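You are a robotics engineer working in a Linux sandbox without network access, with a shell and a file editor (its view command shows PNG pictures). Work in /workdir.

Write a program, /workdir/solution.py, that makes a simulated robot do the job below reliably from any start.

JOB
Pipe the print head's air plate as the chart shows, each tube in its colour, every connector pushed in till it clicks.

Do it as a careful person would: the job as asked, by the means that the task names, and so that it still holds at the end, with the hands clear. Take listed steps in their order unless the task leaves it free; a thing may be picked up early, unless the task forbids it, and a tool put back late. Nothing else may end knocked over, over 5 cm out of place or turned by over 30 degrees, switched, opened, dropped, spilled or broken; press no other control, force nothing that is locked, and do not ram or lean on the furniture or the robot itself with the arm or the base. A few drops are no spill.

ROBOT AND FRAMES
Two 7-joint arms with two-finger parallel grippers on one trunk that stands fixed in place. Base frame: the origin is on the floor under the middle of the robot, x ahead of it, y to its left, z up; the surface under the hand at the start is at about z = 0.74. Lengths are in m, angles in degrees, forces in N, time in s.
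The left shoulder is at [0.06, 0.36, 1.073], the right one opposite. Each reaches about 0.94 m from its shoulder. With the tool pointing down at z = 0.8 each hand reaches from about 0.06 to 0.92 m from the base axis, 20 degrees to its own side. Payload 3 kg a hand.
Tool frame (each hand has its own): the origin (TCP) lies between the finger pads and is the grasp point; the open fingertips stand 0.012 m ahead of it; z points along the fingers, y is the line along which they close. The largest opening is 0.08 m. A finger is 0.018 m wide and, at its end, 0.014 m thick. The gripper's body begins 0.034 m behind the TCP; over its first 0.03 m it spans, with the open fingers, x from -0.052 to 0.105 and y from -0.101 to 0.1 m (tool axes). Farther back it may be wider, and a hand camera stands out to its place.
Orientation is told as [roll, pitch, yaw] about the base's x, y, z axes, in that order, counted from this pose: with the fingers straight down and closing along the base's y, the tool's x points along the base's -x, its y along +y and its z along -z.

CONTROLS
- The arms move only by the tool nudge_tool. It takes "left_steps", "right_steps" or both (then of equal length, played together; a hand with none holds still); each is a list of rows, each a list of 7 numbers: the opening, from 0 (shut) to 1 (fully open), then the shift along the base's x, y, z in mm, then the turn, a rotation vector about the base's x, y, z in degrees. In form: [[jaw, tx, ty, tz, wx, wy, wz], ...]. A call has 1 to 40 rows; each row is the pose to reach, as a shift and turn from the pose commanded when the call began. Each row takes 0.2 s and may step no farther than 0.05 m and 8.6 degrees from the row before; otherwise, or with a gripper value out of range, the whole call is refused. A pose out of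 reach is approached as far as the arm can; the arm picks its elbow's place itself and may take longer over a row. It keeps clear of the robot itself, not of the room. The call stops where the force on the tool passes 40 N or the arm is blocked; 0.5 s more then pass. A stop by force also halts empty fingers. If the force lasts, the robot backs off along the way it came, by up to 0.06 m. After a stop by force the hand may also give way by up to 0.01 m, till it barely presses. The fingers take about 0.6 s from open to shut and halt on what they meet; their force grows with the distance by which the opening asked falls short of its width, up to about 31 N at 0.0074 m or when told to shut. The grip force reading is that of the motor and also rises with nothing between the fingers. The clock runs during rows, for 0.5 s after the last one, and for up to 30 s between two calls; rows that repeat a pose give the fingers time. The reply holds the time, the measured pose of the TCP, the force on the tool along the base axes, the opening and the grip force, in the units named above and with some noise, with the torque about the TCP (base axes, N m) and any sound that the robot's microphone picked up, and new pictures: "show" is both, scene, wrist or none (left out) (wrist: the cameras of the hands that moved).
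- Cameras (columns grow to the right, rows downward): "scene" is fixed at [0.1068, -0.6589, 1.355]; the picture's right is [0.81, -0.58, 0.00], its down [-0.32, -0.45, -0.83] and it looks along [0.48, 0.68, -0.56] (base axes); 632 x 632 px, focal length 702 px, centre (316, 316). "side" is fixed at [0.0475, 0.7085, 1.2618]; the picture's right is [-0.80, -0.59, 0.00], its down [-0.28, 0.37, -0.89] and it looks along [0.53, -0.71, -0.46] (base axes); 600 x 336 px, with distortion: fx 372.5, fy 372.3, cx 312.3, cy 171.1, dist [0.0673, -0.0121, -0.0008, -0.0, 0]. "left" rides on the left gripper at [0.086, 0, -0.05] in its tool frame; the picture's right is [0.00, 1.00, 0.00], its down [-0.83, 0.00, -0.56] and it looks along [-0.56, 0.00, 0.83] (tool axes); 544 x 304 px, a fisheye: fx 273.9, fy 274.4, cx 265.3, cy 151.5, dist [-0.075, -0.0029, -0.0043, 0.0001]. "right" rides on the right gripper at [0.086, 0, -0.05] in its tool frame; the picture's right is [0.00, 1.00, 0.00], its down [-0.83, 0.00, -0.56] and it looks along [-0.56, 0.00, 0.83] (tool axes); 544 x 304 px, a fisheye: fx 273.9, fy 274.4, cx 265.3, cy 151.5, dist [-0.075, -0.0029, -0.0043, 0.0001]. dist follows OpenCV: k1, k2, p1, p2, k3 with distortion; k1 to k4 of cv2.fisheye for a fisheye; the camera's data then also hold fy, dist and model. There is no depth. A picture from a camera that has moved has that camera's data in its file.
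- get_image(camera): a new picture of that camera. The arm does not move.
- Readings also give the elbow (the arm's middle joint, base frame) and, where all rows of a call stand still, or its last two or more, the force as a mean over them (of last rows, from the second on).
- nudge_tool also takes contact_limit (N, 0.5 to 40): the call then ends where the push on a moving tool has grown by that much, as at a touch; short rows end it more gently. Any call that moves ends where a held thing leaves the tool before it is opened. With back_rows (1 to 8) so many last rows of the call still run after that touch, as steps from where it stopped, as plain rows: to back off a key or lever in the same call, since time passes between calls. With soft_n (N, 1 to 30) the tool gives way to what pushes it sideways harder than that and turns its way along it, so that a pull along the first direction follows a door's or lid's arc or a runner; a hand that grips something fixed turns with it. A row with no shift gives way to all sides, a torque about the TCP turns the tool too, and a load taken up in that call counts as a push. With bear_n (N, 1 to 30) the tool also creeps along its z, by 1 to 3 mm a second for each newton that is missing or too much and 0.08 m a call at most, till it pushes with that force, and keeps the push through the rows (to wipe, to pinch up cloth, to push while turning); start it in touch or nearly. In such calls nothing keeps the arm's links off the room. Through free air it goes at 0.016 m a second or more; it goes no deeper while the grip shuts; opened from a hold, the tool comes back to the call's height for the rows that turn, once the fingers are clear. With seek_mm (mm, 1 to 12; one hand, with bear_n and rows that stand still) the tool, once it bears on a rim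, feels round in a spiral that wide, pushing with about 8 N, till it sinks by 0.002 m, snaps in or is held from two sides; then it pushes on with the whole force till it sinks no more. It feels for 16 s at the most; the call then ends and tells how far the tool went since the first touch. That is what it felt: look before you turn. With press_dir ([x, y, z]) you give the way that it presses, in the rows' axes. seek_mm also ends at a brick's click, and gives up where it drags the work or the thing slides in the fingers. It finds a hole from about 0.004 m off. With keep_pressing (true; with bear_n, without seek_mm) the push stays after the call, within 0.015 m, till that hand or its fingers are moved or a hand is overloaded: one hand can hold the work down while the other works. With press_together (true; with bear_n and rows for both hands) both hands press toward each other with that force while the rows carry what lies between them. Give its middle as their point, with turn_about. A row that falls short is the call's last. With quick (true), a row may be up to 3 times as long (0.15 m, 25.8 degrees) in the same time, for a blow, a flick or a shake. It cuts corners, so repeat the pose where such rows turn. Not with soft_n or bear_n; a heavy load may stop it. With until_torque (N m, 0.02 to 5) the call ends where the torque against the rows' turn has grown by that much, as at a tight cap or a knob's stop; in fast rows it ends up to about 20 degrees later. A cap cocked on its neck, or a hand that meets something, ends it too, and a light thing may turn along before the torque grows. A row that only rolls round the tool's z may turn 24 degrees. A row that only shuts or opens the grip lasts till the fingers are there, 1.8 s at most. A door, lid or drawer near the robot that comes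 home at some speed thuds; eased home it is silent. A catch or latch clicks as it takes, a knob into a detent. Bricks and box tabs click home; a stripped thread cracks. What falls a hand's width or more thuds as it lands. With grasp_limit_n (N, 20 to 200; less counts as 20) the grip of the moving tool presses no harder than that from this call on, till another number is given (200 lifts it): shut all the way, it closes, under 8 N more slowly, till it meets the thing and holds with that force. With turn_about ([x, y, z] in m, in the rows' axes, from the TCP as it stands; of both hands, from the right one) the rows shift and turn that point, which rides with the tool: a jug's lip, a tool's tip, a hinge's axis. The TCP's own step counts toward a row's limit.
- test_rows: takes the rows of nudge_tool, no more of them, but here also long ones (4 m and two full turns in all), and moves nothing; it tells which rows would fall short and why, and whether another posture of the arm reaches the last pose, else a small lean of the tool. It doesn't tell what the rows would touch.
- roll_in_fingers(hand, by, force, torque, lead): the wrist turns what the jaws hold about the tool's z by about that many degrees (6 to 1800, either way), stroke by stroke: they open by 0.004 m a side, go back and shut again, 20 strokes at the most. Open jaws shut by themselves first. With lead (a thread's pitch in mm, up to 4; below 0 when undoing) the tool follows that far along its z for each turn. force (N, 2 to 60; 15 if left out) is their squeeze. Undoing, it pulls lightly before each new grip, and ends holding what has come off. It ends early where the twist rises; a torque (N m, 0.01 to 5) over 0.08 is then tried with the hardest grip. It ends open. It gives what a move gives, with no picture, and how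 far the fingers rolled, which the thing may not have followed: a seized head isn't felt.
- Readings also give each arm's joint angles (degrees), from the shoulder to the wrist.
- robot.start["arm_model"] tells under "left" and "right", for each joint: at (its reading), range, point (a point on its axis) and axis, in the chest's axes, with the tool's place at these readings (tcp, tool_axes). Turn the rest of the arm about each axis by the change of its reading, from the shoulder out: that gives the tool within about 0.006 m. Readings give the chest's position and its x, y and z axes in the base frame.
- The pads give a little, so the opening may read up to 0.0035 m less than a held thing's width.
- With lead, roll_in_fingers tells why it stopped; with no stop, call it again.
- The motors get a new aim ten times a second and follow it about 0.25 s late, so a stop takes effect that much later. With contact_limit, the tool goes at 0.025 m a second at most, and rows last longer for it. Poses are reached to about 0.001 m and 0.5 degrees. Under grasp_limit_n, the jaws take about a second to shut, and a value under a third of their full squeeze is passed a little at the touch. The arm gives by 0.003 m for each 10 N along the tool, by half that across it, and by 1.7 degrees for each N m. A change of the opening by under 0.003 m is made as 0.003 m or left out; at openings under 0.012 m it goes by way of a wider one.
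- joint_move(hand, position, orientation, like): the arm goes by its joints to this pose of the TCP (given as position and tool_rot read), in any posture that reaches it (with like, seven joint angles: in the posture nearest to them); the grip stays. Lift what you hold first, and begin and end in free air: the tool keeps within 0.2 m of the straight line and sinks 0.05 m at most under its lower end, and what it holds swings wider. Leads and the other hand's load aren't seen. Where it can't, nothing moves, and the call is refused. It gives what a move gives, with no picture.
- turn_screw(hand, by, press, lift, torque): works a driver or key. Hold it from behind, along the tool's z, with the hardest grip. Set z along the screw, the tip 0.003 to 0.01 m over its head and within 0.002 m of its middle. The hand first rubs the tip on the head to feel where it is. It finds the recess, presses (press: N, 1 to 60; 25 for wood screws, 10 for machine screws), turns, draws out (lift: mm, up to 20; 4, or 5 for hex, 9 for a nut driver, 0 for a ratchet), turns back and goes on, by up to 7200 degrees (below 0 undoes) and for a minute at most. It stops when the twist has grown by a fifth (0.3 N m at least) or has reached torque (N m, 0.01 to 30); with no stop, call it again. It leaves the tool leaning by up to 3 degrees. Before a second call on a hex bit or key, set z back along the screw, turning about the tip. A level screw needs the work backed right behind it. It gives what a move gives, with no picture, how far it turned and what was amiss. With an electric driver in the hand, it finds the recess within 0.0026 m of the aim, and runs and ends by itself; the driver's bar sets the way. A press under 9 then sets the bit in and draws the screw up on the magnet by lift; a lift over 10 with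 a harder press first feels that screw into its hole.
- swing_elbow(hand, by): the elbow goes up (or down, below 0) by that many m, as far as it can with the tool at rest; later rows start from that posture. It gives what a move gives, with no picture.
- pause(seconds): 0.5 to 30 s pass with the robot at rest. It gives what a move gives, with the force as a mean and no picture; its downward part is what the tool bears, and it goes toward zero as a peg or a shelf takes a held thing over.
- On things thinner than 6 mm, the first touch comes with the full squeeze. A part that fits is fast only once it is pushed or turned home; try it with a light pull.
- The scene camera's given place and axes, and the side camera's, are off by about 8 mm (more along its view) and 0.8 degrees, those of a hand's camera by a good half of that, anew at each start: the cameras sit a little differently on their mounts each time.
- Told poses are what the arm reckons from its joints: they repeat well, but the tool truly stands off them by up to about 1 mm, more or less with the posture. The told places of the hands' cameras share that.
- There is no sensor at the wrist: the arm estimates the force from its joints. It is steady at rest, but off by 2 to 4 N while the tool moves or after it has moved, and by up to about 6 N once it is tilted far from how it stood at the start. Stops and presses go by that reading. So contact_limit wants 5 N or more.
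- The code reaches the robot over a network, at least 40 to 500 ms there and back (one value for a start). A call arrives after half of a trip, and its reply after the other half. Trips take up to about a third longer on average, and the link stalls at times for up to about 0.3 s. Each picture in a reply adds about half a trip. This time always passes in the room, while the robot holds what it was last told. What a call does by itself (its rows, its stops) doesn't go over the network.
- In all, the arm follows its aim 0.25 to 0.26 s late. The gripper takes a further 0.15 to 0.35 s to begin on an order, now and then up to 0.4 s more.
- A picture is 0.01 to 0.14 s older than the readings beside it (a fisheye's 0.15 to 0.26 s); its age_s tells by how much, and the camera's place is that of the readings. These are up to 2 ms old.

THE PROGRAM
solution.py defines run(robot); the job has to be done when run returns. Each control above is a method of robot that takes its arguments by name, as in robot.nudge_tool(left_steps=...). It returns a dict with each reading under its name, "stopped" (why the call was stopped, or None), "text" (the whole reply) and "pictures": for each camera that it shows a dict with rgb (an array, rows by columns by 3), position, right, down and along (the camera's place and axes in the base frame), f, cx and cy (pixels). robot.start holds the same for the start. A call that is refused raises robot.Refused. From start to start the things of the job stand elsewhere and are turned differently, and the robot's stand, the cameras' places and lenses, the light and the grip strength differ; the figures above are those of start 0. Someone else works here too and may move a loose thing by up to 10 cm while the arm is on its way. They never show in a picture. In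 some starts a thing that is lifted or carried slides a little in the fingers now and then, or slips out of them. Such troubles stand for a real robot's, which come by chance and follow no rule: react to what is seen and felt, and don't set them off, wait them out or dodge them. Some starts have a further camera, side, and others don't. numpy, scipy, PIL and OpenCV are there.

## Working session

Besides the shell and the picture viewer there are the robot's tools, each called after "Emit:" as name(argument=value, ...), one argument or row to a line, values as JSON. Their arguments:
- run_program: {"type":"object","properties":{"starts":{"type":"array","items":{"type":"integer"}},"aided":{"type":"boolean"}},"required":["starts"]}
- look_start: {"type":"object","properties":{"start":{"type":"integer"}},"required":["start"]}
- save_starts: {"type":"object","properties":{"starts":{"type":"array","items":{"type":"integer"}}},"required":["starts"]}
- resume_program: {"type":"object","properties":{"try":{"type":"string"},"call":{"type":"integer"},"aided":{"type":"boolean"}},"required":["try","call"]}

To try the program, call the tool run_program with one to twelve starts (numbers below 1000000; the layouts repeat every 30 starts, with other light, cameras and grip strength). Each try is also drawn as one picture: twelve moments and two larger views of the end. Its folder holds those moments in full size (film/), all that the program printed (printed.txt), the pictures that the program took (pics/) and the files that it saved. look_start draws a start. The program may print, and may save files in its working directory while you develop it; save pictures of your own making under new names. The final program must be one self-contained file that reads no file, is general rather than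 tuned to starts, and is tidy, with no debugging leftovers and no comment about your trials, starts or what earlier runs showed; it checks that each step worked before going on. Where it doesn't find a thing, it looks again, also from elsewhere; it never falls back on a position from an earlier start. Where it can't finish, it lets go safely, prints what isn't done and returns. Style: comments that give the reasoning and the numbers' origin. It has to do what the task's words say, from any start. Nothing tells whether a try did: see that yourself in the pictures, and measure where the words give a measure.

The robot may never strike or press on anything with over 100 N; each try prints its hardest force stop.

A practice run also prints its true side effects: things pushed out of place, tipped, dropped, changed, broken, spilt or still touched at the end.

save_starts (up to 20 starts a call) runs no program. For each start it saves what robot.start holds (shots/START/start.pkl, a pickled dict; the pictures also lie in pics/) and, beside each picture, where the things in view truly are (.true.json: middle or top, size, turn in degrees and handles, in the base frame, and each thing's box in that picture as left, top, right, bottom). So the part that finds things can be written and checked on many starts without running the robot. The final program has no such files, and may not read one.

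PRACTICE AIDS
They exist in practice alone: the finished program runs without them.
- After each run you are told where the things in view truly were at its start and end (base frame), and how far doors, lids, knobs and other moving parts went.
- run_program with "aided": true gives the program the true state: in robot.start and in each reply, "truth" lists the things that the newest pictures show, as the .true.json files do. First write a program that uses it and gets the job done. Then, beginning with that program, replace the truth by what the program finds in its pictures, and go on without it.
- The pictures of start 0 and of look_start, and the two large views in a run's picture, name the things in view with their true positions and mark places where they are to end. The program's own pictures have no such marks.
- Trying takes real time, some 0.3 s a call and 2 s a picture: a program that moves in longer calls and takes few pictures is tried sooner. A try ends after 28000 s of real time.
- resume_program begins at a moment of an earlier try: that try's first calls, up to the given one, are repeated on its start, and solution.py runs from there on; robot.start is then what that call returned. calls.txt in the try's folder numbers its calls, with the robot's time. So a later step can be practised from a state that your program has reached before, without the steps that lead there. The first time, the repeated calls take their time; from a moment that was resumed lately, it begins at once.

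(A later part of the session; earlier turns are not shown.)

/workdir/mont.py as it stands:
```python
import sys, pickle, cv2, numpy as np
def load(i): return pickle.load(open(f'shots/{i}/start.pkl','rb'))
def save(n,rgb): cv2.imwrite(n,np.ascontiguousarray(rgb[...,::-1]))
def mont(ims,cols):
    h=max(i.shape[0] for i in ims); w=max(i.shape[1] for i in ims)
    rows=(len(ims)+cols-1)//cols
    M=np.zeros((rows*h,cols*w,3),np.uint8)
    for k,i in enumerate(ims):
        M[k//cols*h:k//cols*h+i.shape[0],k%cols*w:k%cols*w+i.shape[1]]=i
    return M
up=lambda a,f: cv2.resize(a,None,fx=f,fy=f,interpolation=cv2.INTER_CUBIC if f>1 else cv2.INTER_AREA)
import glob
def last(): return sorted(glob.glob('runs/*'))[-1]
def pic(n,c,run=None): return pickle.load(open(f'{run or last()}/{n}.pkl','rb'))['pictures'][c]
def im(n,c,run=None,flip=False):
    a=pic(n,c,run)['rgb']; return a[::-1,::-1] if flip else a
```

View /workdir/v/a.png

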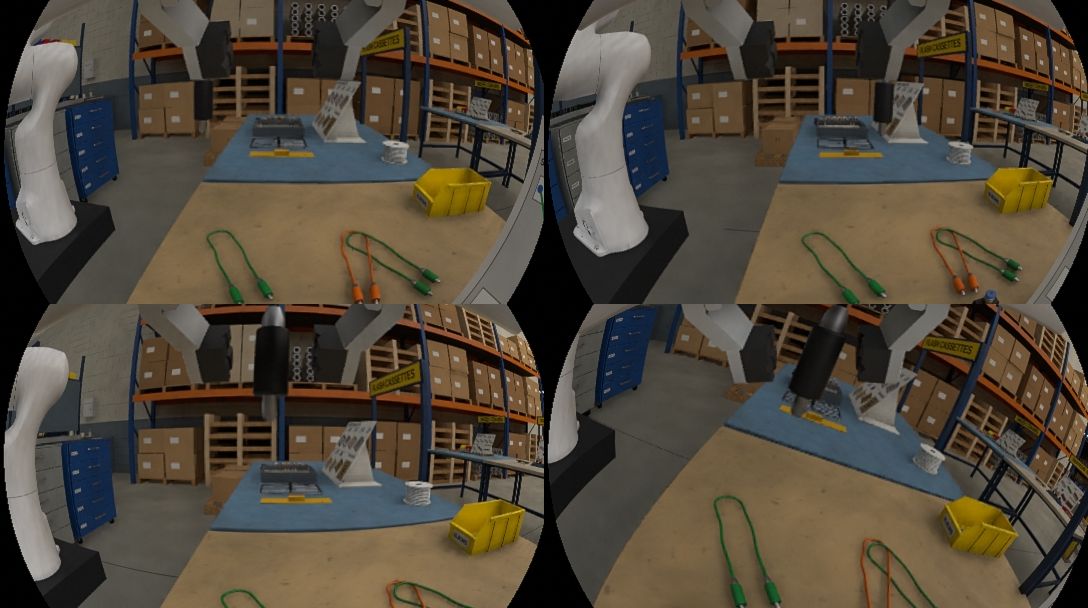

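```bash
cd /workdir && ls && wc -l src/*.py && cat src/a_geom.py src/b_rig.py src/dbg.py build.sh
```

```text
__pycache__
build.sh
cal0.pkl
core.py
e1.py
exp.py
exp_base.py
kin.py
lib0.py
lib1.py
mont.py
off.py
pics
plates.pkl
runs
shots
solution.py
src
start0
t1.py
t2.py
t3.py
t4.py
t5.py
t6.py
t7.py
t8.py
t9.py
v
  103 src/a_geom.py
   71 src/b_rig.py
  120 src/c_plate.py
  132 src/d_table.py
   25 src/dbg.py
  451 total
import cv2
import numpy as np
from scipy import ndimage
from scipy.optimize import least_squares
from scipy.spatial.transform import Rotation

UP = np.array([0.0, 0.0, 1.0])


# ---------------------------------------------------------------- geometry

def unit(vector):
    vector = np.asarray(vector, float)
    return vector / np.linalg.norm(vector)


def level(bearing):
    """The level direction that lies so many degrees left of straight ahead."""
    return np.array([np.cos(np.radians(bearing)), np.sin(np.radians(bearing)), 0.0])


def bearing_of(vector):
    return np.degrees(np.arctan2(vector[1], vector[0]))


def angle_between(a, b):
    return np.degrees(np.arccos(np.clip(unit(a) @ unit(b), -1, 1)))


def turn(vector):
    """The matrix of a rotation vector in degrees."""
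    return Rotation.from_rotvec(vector, degrees=True).as_matrix()


def turn_from(a, b):
    """The least rotation that takes the direction a to b."""
    axis = np.cross(unit(a), unit(b))
    return turn(axis / max(np.linalg.norm(axis), 1e-9) * angle_between(a, b))


def tool_axes(roll, pitch, yaw):
    """The tool's x, y and z as columns, from an orientation as the robot tells it."""
    return Rotation.from_euler("xyz", [roll, pitch, yaw], degrees=True).as_matrix() @ np.diag([-1.0, 1.0, -1.0])


# ---------------------------------------------------------------- cameras

LENS = np.array([0.086, 0.0, -0.05])        # a hand camera's place in its tool frame
SIGHT = unit([-0.56, 0.0, 0.83])            # and the way it looks


class Picture:
    """A hand camera's picture. trim corrects the camera's told data: a shift (m) and a turn
    (rad) in the camera's own axes."""

    def __init__(self, data, trim):
        self.data = data
        self.rgb = data["rgb"].astype(np.float32)
        self.set_trim(trim)

    def set_trim(self, trim):
        data = self.data
        told = Rotation.from_matrix(np.array([data["right"], data["down"], data["along"]]).T)
        self.eye = np.array(data["position"]) + told.apply(trim[:3])
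        self.axes = (told * Rotation.from_rotvec(trim[3:6])).as_matrix()
        self.focal = np.array([data["f"], data["fy"]])
        self.centre = np.array([data["cx"], data["cy"]])

    def bend(self, angle):
        """The fisheye's image radius, over the angle off its axis."""
        return np.polyval([*self.data["dist"][::-1], 1.0], angle * angle)

    def project(self, points):
        local = (np.asarray(points) - self.eye) @ self.axes
        radius = np.hypot(local[..., 0], local[..., 1]) + 1e-12
        angle = np.minimum(np.arctan2(radius, local[..., 2]), 1.45)
        return self.centre + self.focal * local[..., :2] * (angle * self.bend(angle) / radius)[..., None]

    def shows(self, points, margin=3):
        """Whether points lie in the picture; its corners, past 62 degrees, are black."""
        rows, columns = self.rgb.shape[:2]
        pixel = self.project(points)
        sight = np.asarray(points) - self.eye
        ahead = sight @ self.axes[:, 2] > 0.47 * np.linalg.norm(sight, axis=-1)
        return ahead & np.all((pixel > margin) & (pixel < [columns - 1 - margin, rows - 1 - margin]), axis=-1)

    def sample(self, points, image=None):
        """The image (by default the colours) at a two-dimensional array of points."""
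        pixel = self.project(points).astype(np.float32)
        return cv2.remap(self.rgb if image is None else image, pixel[..., 0], pixel[..., 1],
                         cv2.INTER_LINEAR, borderMode=cv2.BORDER_REPLICATE)


def level_grid(middle, half, step):
    """Points of a level plane round middle; rows run along x and columns along y."""
    x, y = (np.arange(-round(h / step), round(h / step) + 1) * step for h in np.broadcast_to(half, 2))
    return np.stack(np.broadcast_arrays(x[:, None], y[None, :], 0.0), axis=-1) + middle


def view_of(target, distance, axes):
    """The TCP at which a hand so turned has the target in the middle of its picture."""
    return np.asarray(target) - axes @ (LENS + SIGHT * distance)


# ---------------------------------------------------------------- arms

class Trouble(Exception):
    """A step did not work."""


class Rig:
    """The two arms, with the newest readings and the trim of their cameras."""

    def __init__(self, robot):
        self.robot = robot
        self.reply = robot.start
        self.jaw = {hand: 1.0 for hand in ("left", "right")}
        self.trim = {hand: np.zeros(6) for hand in ("left", "right")}
        self.heard = ""

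    def take(self, reply):
        self.reply = reply
        self.heard += " ".join(line for line in reply["text"].splitlines() if line.startswith("heard"))
        dbg.reply(self)  #DBG

    def place(self, hand):
        return np.array(self.reply[hand + "_position"])

    def axes(self, hand):
        return tool_axes(*self.reply[hand + "_tool_rot"])

    def opening(self, hand):
        return self.reply[hand + "_opening"]

    def move(self, goals, hold=0, stride=0.035, swing=8.0, **options):
        """Takes each hand of goals to its (place, axes) on a straight line, both together; None
        keeps either as it is. Rows are reckoned from the measured pose, so errors don't add up.
        stride (m) and swing (degrees) are a row's longest step. Tells whether no stop came."""
        paths, count = {}, 1
        for hand, (place, axes) in goals.items():
            shift = np.zeros(3) if place is None else np.asarray(place) - self.place(hand)
            spin = np.zeros(3) if axes is None else Rotation.from_matrix(
                axes @ self.axes(hand).T).as_rotvec(degrees=True)
            count = max(count, int(np.ceil(max(np.linalg.norm(shift) / stride, np.linalg.norm(spin) / swing))))
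            paths[hand] = np.r_[shift * 1000, spin]
        shares, done = [*np.arange(1, count + 1) / count] + [1.0] * hold, 0.0
        while shares:
            part, shares = shares[:40], shares[40:]
            steps = {hand + "_steps": [[self.jaw[hand], *(path * (share - done)).tolist()] for share in part]
                     for hand, path in paths.items()}
            self.take(self.robot.nudge_tool(**steps, **options))
            if self.reply["stopped"]:
                return False
            done = part[-1]
        dbg.goal(self, goals)  #DBG
        return True

    def go(self, hand, place=None, axes=None, **options):
        return self.move({hand: (place, axes)}, **options)

    def set_jaw(self, hand, opening):
        """Opens or shuts the fingers to a width in m; a lone row lasts till they are there."""
        self.jaw[hand] = opening / 0.08
        self.go(hand, hold=3)

    def wait(self, seconds):
        self.take(self.robot.pause(seconds=seconds))

    def look(self, hand):
        """A picture from a hand at rest."""
        reply = self.robot.get_image(camera=hand)
        dbg.picture(self, hand, reply)  #DBG
        return Picture(reply["pictures"][hand], self.trim[hand])

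import pickle, time, os
class dbg:
    n=0; t0=time.time(); truth=[]; tag=''; out=None
    def say(*a):
        s=' '.join(str(x.round(4).tolist()).replace(', ',',') if isinstance(x,np.ndarray) else str(round(float(x),4)) if isinstance(x,(float,np.floating)) else str(x) for x in a)
        if os.path.basename(os.getcwd())=='workdir': print(s)
        else: open('log.txt','a').write(s+'\n')
    def reply(rig):
        r=rig.reply; dbg.n+=1
        if 'truth' in r and r['truth']: dbg.truth=r['truth']
        h=[l for l in r['text'].splitlines() if l.startswith('heard')]
        if r['stopped'] or h: dbg.say('   call',dbg.n,r['clock'],'STOP',str(r['stopped'])[:110],h,'FL',r['left_ft_force'],'FR',r['right_ft_force'])
    def goal(rig,goals):
        for h,(p,R) in goals.items():
            e=0 if p is None else np.linalg.norm(rig.place(h)-p); a=0 if R is None else np.degrees(Rotation.from_matrix(R@rig.axes(h).T).magnitude())
            if e>0.004 or a>2: dbg.say('   call',dbg.n,'OFF',h,round(e,4),round(a,1),np.round(rig.reply[h+'_joint angles']).astype(int))
    def picture(rig,hand,r):
        dbg.n+=1
        if r.get('truth'): dbg.truth=r['truth']
        pickle.dump(dict(data=r['pictures'][hand],trim=rig.trim[hand],hand=hand,tag=dbg.tag,truth=r.get('truth'),reply={k:v for k,v in rig.reply.items() if k not in('pictures','truth','arm_model')}),open(f'p{dbg.n:03d}.pkl','wb'))
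    def state(rig,t):
        r=rig.reply
        dbg.say(t,'call',dbg.n,'t',r['clock'],'real',int(time.time()-dbg.t0),*[f"{h[0]} {rig.place(h).round(3).tolist()} {np.round(r[h+'_tool_rot']).astype(int).tolist()} op {rig.opening(h)} q {np.round(r[h+'_joint angles']).astype(int).tolist()}".replace(', ',',') for h in('left','right')])
    def scene(rig,name):
        r=rig.robot.get_image(camera='scene'); dbg.n+=1; cv2.imwrite(f's{dbg.n:03d}_{name}.png',r['pictures']['scene']['rgb'][...,::-1])
#!/bin/sh
# build.sh [exp.py]: the parts, the debugging hooks and an experiment
cd /workdir; cat src/[a-z]_*.py src/dbg.py > core.py; cat core.py $1 > solution.py; python3 -m py_compile solution.py
```

```bash
cd /workdir && cat src/c_plate.py
```

```text
# ---------------------------------------------------------------- the plate

TABLE = 0.74
COLLAR_TOP = TABLE + 0.056
# The ports' blue collars, (x, y) from the middle of the plate, as measured on it.
PORTS = {
    "AIR": (-0.0755, 0.1143), "P": (-0.0733, 0.0434),
    "1A": (-0.049, -0.0258), "1B": (-0.086, -0.0258),
    "2A": (-0.049, -0.0878), "2B": (-0.086, -0.0878),
    "3A": (-0.049, -0.1498), "3B": (-0.086, -0.1498),
    "SQUEEGEE DOWN": (0.078, 0.1588), "SQUEEGEE UP": (0.078, 0.0948),
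    "FLOOD DOWN": (0.078, 0.0368), "FLOOD UP": (0.078, -0.0272),
    "LIFT DOWN": (0.078, -0.0852), "LIFT UP": (0.078, -0.1492),
}


class Plate:
    """Where the plate lies: its middle at the collars' height, and its turn in degrees."""

    def __init__(self, middle, yaw):
        self.middle, self.yaw = np.array(middle, float), yaw

    def at(self, x, y, z=0.0):
        return self.middle + turn(UP * self.yaw) @ [x, y, z]

    def port(self, name):
        return self.at(*PORTS[name])


def blueness(picture, points):
    colours = picture.sample(points)
    return np.maximum(colours[..., 2] - colours[..., 0], 0) / picture.rgb.mean()


def disc(inner, outer, step, size):
    """A soft-edged ring on a square of pixels, as weights that sum to one."""
    offsets = np.arange(-size, size + 1) * step
    radius = np.hypot(offsets[:, None], offsets[None, :])
    ring = np.clip((outer - radius) / step + 0.5, 0, 1) * np.clip((radius - inner) / step + 0.5, 0, 1)
    return (ring / ring.sum()).astype(np.float32)


def spot_plate(picture):
    """The plate roughly, from one picture: the place where its pattern of collars fits best."""
    step, margin = 0.001, 220
    grid = level_grid([0.56, -0.07, COLLAR_TOP], (0.36, 0.46), step)
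    collar = disc(0.004, 0.007, step, 11) - disc(0.008, 0.011, step, 11)
    # Clipped, so that one very blue thing does not outweigh several collars.
    fit = np.clip(cv2.filter2D(blueness(picture, grid), -1, collar), 0, 0.2) * picture.shows(grid) / 0.2
    fit = np.pad(cv2.dilate(fit, np.ones((3, 3))), margin)
    rows, columns = grid.shape[:2]
    best_count, best = 8, None
    for yaw in range(-20, 21):
        offsets = np.round(np.array(list(PORTS.values())) @ turn(UP * yaw)[:2, :2].T / step).astype(int) + margin
        count = sum(fit[i:i + rows, j:j + columns] for i, j in offsets)
        count = cv2.blur(count, (3, 3))
        if count.max() > best_count:
            best_count, best = count.max(), Plate(grid[np.unravel_index(count.argmax(), count.shape)], yaw)
    return best


def find_collar(picture, guess, reach):
    """The centre of the collar's top near guess, on the level of guess, or None. The top is a
    blue ring from 4 to 7 mm radius round a grey middle. Only its inner edge is matched, since
    the outer one melts into whatever lies behind it."""
    step, size = 0.00025, 23
    sight = picture.eye - guess
    pixel = np.linalg.norm(sight) / picture.focal[0]
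    if not picture.shows(guess, margin=10) or unit(sight)[2] < 0.6:
        return None
    grid = level_grid(guess, reach + size * step, step)
    blue = blueness(picture, grid)
    mask = (disc(-1, 0.0056, step, size) > 0).astype(np.float32)
    ring = cv2.GaussianBlur(disc(0.0037, 0.0075, step, 2 * size), (0, 0), 1.2 * pixel / step)[size:-size, size:-size]
    ring = ring / ring.max()
    match = np.nan_to_num(cv2.matchTemplate(blue, ring, cv2.TM_CCOEFF_NORMED, mask=mask), posinf=0, neginf=0)
    centred = (ring - ring[mask > 0].mean()) * mask
    match[cv2.matchTemplate(blue, centred, cv2.TM_CCORR) < 0.15 * (centred ** 2).sum()] = 0
    i, j = np.unravel_index(match.argmax(), match.shape)
    around = match[max(i - 1, 0):i + 2, max(j - 1, 0):j + 2]
    if match[i, j] < 0.8 or around.shape != (3, 3) or not around.all():
        return None
    peak = [(a - c) / (2 * (a - 2 * b + c)) for a, b, c in (around[:, 1], around[1])]
    return grid[i + size, j + size] + np.r_[peak, 0] * step


def calibrate(rig, plate, pictures):
    """Fits the plate's pose and both cameras' trims to the collars in all pictures. The hands are
    turned differently in each, which tells an error of a camera's mount from one of the plate."""
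    hands = list(pictures)
    prior = np.array([0.005] * 3 + [0.01] * 3)     # about how far a camera is off
    state = np.r_[plate.middle, plate.yaw, np.concatenate([rig.trim[hand] for hand in hands])]

    def apply(state):
        for k, hand in enumerate(hands):
            rig.trim[hand] = state[4 + 6 * k:10 + 6 * k].copy()
            for picture in pictures[hand]:
                picture.set_trim(rig.trim[hand])
        return Plate(state[:3], state[3])

    def misfit(state):
        fitted = apply(state)
        errors = [picture.project(fitted.port(name)) - pixel for picture, name, pixel in seen]
        return np.concatenate(errors + [0.3 * rig.trim[hand] / prior for hand in hands])

    for reach in (0.016, 0.005, 0.003):
        plate, seen = apply(state), []
        for picture in sum(pictures.values(), []):
            for name in PORTS:
                centre = find_collar(picture, plate.port(name), reach)
                if centre is not None:
                    seen.append((picture, name, picture.project(centre)))
        if len(seen) < 5 * sum(map(len, pictures.values())):
            return None
        result = least_squares(misfit, state, loss="soft_l1", f_scale=0.5, x_scale="jac")
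        state = result.x
    dbg.say("calibrated", len(seen), np.median(np.abs(result.fun)).round(2), state[:4].round(4), *[(rig.trim[hand] * 1000).round(1) for hand in hands])  #DBG
    return apply(state) if np.median(np.abs(result.fun)) < 0.6 else None
```

```bash
cd /workdir && cat src/d_table.py exp_base.py off.py
```

```text
# ---------------------------------------------------------------- tubes on the table

# A connector, along its axis from the middle of its coloured barrel: a metal stem ahead, a metal
# taper behind, and from there the tube.
BARREL_HALF, BARREL_RADIUS = 0.013, 0.0065
CONNECTOR_HALF, STEM_RADIUS = 0.023, 0.0025
TUBE_RADIUS, TUBE_LENGTH = 0.002, 0.33
CELL = 0.001        # of the table's map


def likeness(rgb, colour, brightness):
    """How much each pixel has a tube's colour, from 0 to 1. Ratios make it independent of the
    light; the table's tan has a red excess of about 0.2, the orange tubes' one of 0.55."""
    red, green, blue = rgb[..., 0], rgb[..., 1], rgb[..., 2]
    if colour == "green":
        value = (green - np.maximum(red, blue)) / (green + 0.1 * brightness) / 0.35
    elif colour == "orange":
        value = ((red - np.maximum(green, blue)) / (red + 0.1 * brightness) - 0.25) / 0.25
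    else:
        value = (1.0 - rgb.max(axis=-1) / brightness) / 0.55 - 2 * np.abs(green - red) / brightness
    return np.clip(value, 0, 1).astype(np.float32)


class TableMap:
    """What one picture shows of the table round a place, as seen from straight above."""

    def __init__(self, picture, middle, half):
        grid = level_grid([middle[0], middle[1], TABLE + 0.004], half, CELL)
        self.corner, self.seen = grid[0, 0], picture.shows(grid)
        rgb = picture.sample(grid)
        # The table is what most of the picture's warm pixels have in common.
        warm = self.seen & (rgb[..., 0] > 1.25 * rgb[..., 2])
        top = np.median(rgb[warm if warm.any() else self.seen], axis=0)
        self.like = {colour: likeness(rgb, colour, top.mean()) * self.seen for colour in ("black", "green", "orange")}
        ratio = np.log((cv2.GaussianBlur(rgb, (0, 0), 1.5) + 2) / (top + 2))
        # A shadow dims all three colours alike and by less than half.
        self.foreign = (np.ptp(ratio, axis=-1) > 0.2) | (ratio.mean(axis=-1) < -0.6)
        self.bulk = cv2.morphologyEx(self.foreign.astype(np.uint8), cv2.MORPH_OPEN, np.ones((21, 21))) & self.seen

    def read(self, image, points):
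        cells = (np.asarray(points)[..., :2] - self.corner[:2]) / CELL
        return ndimage.map_coordinates(image, np.moveaxis(cells, -1, 0), order=1, output=np.float32)

    def ridge(self, colour):
        """Bright on thin lines of the colour, dark on areas of it."""
        like = self.like[colour]
        return like - cv2.morphologyEx(like, cv2.MORPH_OPEN, np.ones((9, 9)))

    def barrels(self, colour):
        """(middle, axis) of each patch of the colour that has a barrel's size."""
        core = cv2.morphologyEx((self.like[colour] > 0.6).astype(np.uint8), cv2.MORPH_OPEN,
                                (disc(-1, 3.6, 1, 4) > 0.01).astype(np.uint8))
        labels, count = ndimage.label(core)
        for label in range(1, count + 1):
            cells = np.argwhere(labels == label)
            spread, axes = np.linalg.eigh(np.cov(cells.T))
            width, length = np.sqrt(12 * spread) * CELL
            if 0.008 < width < 0.019 and 0.018 < length < 0.036:
                yield self.corner + np.r_[cells.mean(axis=0) * CELL, 0], np.r_[axes[:, 1], 0]

    def trace(self, colour, start, direction, length):
        """Follows a tube in steps of 5 mm, keeping the forty best ways, so that it gets across
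        places where another tube lies on it. Gives the points and how clearly each is seen."""
        ridge = self.ridge(colour)
        paths, headings, scores = start[None, None], np.radians([bearing_of(direction)]), np.zeros(1)
        bends = np.radians([-26, -16, -8, -3, 0, 3, 8, 16, 26])
        for _ in range(round(length / 0.005)):
            heading = (headings[:, None] + bends).ravel()
            parent = np.repeat(np.arange(len(paths)), len(bends))
            ahead = paths[parent, -1] + 0.005 * np.stack([np.cos(heading), np.sin(heading), 0 * heading], axis=-1)
            score = scores[parent] + self.read(ridge, ahead) - 1.5 * np.tile(bends, len(paths)) ** 2
            order = np.argsort(-score)
            alike = np.round(np.c_[ahead[order, :2] / 0.001, heading[order] / 0.1])
            keep = order[np.sort(np.unique(alike, axis=0, return_index=True)[1])[:40]]
            paths = np.concatenate([paths[parent[keep]], ahead[keep, None]], axis=1)
            headings, scores = heading[keep], score[keep]
        return paths[0], self.read(ridge, paths[0])

    def tubes(self, colour):
        """For each connector of the colour, the course of its tube, from the end of its taper."""
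        for middle, axis in self.barrels(colour):
            starts = [(middle + way * CONNECTOR_HALF, way) for way in (axis, -axis)]
            clarity = [self.trace(colour, *start, 0.04)[1][1:].mean() for start in starts]
            if max(clarity) > 0.3:
                yield self.trace(colour, *starts[np.argmax(clarity)], TUBE_LENGTH - 0.02)


def box(x_range, y_range, step):
    """Points that fill a level rectangle."""
    x, y = (np.arange(low, high + step / 2, step) for low, high in (x_range, y_range))
    return np.stack(np.broadcast_arrays(x[:, None], y[None, :], 0.0), axis=-1).reshape(-1, 3)


SHOULDER = {"left": np.array([0.06, 0.36, 1.073]), "right": np.array([0.06, -0.36, 1.073])}
PINCH_OPENING = 0.016
# What a hand that points down covers, in its tool's x and y: the open fingers, and its body with
# the camera, which come down to 5 cm over the table.
FINGER_AREA = np.r_[box((-0.011, 0.011), (0.006, 0.024), 0.002), box((-0.011, 0.011), (-0.024, -0.006), 0.002)]
BODY_AREA = np.r_[box((-0.03, 0.03), (-0.105, 0.105), 0.005), box((-0.055, 0.12), (-0.025, 0.025), 0.005)]


def best_pinch(table, plate, hand, colour, from_end):
    """Where best to pinch a tube of the colour about from_end behind a barrel's middle, the camera
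    on that barrel's side (left hand) or on the other (right hand). Gives the cost, the point, the
    hand's yaw and the tube's course round the point, or None."""
    best = None
    others = np.max([like for name, like in table.like.items() if name != colour], axis=0)
    for path, clarity in table.tubes(colour):
        # A gap in the tube that has another colour is a tube lying on top, which would be dragged.
        covered = np.sum((clarity < 0.3) & (table.read(others, path) > 0.5))
        wanted = round((from_end - CONNECTOR_HALF) / 0.005)
        for index in range(max(wanted - 2, 3), wanted + 4):
            point = path[index]
            if clarity[:index + 3].mean() < 0.25 or clarity[index - 1:index + 2].min() < 0.2:
                continue
            forward = bearing_of(path[index - 2] - path[index + 2])
            for skew in (0, -12, 12, -24, 24):
                # The wrist turns from about -100 to 190 degrees of yaw.
                yaw = (forward + skew + (180 if hand == "left" else 0) + 135) % 360 - 135
                axes = tool_axes(0, 0, yaw)
                fingers, body = point + FINGER_AREA @ axes.T, point + BODY_AREA @ axes.T
                # What is not table in front of the plate is the floor, which is no obstacle.
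                blocked = table.read(table.bulk, body) * (body[:, 0] > plate.middle[0] - 0.15)
                cost = (40 * table.read(table.foreign.astype(np.uint8), fingers).mean() + 150 * blocked.mean()
                        + 0.5 * min(covered, 3) + 0.2 * abs(index - wanted) + 0.03 * abs(skew)
                        + 0.2 * max(abs(yaw - 45) - 125, 0)
                        + 100 * max(np.linalg.norm((point - SHOULDER[hand])[:2]) - 0.74, 0))
                if best is None or cost < best[0]:
                    best = cost, point, yaw, path[max(index - 5, 0):index + 6]
    return best

DOWN=-UP
def truth_near(p):
    ts=[t for t in dbg.truth if 'connector' in t['name']]
    t=min(ts,key=lambda t:np.linalg.norm(np.array(t['centre'])-p)); return np.array(t['centre']),t['tilt']
def survey(rig):
    down=tool_axes(0,30,0)
    rig.move({'left':([0.45,0.40,1.12],down),'right':(view_of([0.53,-0.08,COLLAR_TOP],0.37,down),down)},hold=2)
    dbg.tag='first'; first=rig.look('right'); plate=spot_plate(first)
    pics={'right':[first],'left':[]}
    dbg.tag='cal'
    for (x,y),d,pitch,yaw in (((-.02,-.07),.21,25,-50),((-.03,.08),.21,25,10),((-.02,.03),.23,-5,55),((-.03,-.08),.21,20,115)):
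        R=tool_axes(0,pitch,yaw); rig.go('right',view_of(plate.at(x,y),d,R),R,hold=2); pics['right'].append(rig.look('right'))
    rig.go('right',[.42,-.35,1.12],tool_axes(0,0,60))
    for (x,y),d,pitch,yaw in (((-.02,.05),.23,0,-60),((-.03,.06),.22,20,0),((-.03,.08),.23,15,60)):
        R=tool_axes(0,pitch,yaw); rig.go('left',view_of(plate.at(x,y),d,R),R,hold=2); pics['left'].append(rig.look('left'))
    plate=calibrate(rig,plate,pics)
    pickle.dump((plate.middle,plate.yaw,rig.trim),open('cal.pkl','wb'))
    return plate
def pick(rig,plate,hand,colour):
    s=1 if hand=='left' else -1; R=tool_axes(0,25,90); mid=plate.at(0,s*.32); mid[2]=TABLE
    rig.jaw[hand]=1; dbg.tag='table'
    rig.go(hand,view_of(mid+[0,.04,0],.40,R),R,hold=2)
    T=TableMap(rig.look(hand),mid,(.3,.19)); cost,pt,yaw,course=best_pinch(T,plate,hand,colour,.115 if s>0 else .05)
    dbg.say('pinch',cost,pt,yaw)
    rig.jaw[hand]=PINCH_OPENING/.08; R=tool_axes(0,0,yaw)
    rig.go(hand,[*pt[:2],.85],R,hold=2); dbg.tag='hover'; rig.look(hand)
    rig.go(hand,[*pt[:2],.762],R); rig.go(hand,[*pt[:2],.747],R,contact_limit=6,hold=1); dbg.state(rig,'down')
    rig.set_jaw(hand,0); dbg.state(rig,'pinched')
    rig.go(hand,[*pt[:2],1.06],R,stride=.025); dbg.state(rig,'lifted')
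T40=np.array([np.sin(np.radians(40)),0,np.cos(np.radians(40))]); N40=np.array([-T40[2],0,T40[0]])
GRIP=.005*T40+.007*N40
def take(rig,guess,az):
    R=tool_axes(0,-40,az+180); rig.jaw['right']=.5
    dbg.tag='hang'
    for side in (1,-1):
        rig.go('right',guess-R@GRIP+level(az)*.07+UP*.04+side*.045*level(az+90),R,hold=2); rig.look('right')
    c,tilt=truth_near(guess); dbg.say('hang',c,tilt,'guess off',c-guess)
    p=c-R@GRIP; rig.go('right',p+level(az)*.04,R); rig.go('right',p,R,stride=.01,hold=3); dbg.tag='pre'; rig.look('right'); dbg.say('pre',*truth_near(c))
    rig.set_jaw('right',0); dbg.tag='held'; rig.look('right'); c,tilt=truth_near(c); g=(c-rig.place('right'))@rig.axes('right'); dbg.say('held',g*1000,tilt); dbg.state(rig,'took')
    return g
def plug(rig,port,az,g,follow=None):
    R=tool_axes(0,-40,az+180)
    def to(h,side=0,**k):
        c=port+UP*(CONNECTOR_HALF+h)+side*level(az+90); goals={'right':(c-R@g,R)}
        if follow is not None: goals['left']=(port+UP*h+follow[0],follow[1])
        rig.move(goals,**k)
    dbg.tag='port'
    to(.065,.03,hold=2,stride=.025); rig.look('right'); to(.065,-.03,hold=2); rig.look('right')
    to(.005,hold=2,stride=.02); dbg.tag='hover'; rig.look('right'); dbg.say('over port',truth_near(port)[0]-port); dbg.state(rig,'hover'); dbg.scene(rig,'hover')
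    rig.heard=''
    rig.go('right',hold=4,bear_n=24,seek_mm=4,press_dir=[0,0,-1]); dbg.say(rig.heard,rig.reply['stopped'])
    dbg.tag='in'; rig.look('right'); dbg.say('in',truth_near(port)[0]-port)
    rig.set_jaw('right',.022)
    rig.go('right',rig.place('right')+level(az)*.03+UP*.02,stride=.01,contact_limit=8); rig.go('right',rig.place('right')+level(az)*.04+UP*.07)
def lean(yaw,by): return turn(level(yaw)*-by)@tool_axes(0,0,yaw)
from core import *
import glob, sys
from mont import save, mont, up, last
def recs(run,tag=None,hand=None):
    out=[]
    for f in sorted(glob.glob(f'{run}/p[0-9]*.pkl')):
        r=pickle.load(open(f,'rb')); r['n']=int(f[-7:-4]); r['run']=run
        if (tag is None or r['tag'].startswith(tag)) and (hand is None or r['hand']==hand): out.append(r)
    return out
def P(r,trim=None): return Picture(r['data'],r['trim'] if trim is None else trim)
def u8(a): return np.ascontiguousarray(np.clip(a,0,255).astype(np.uint8))
def dot(im,uv,col=(255,255,0),r=1,f=1):
    for p in np.reshape(uv,(-1,2)): cv2.circle(im,(int(round(((p[0]+.5)*f-.5)*16)),int(round(((p[1]+.5)*f-.5)*16))),int(r*16),col,-1,cv2.LINE_AA,4)
```

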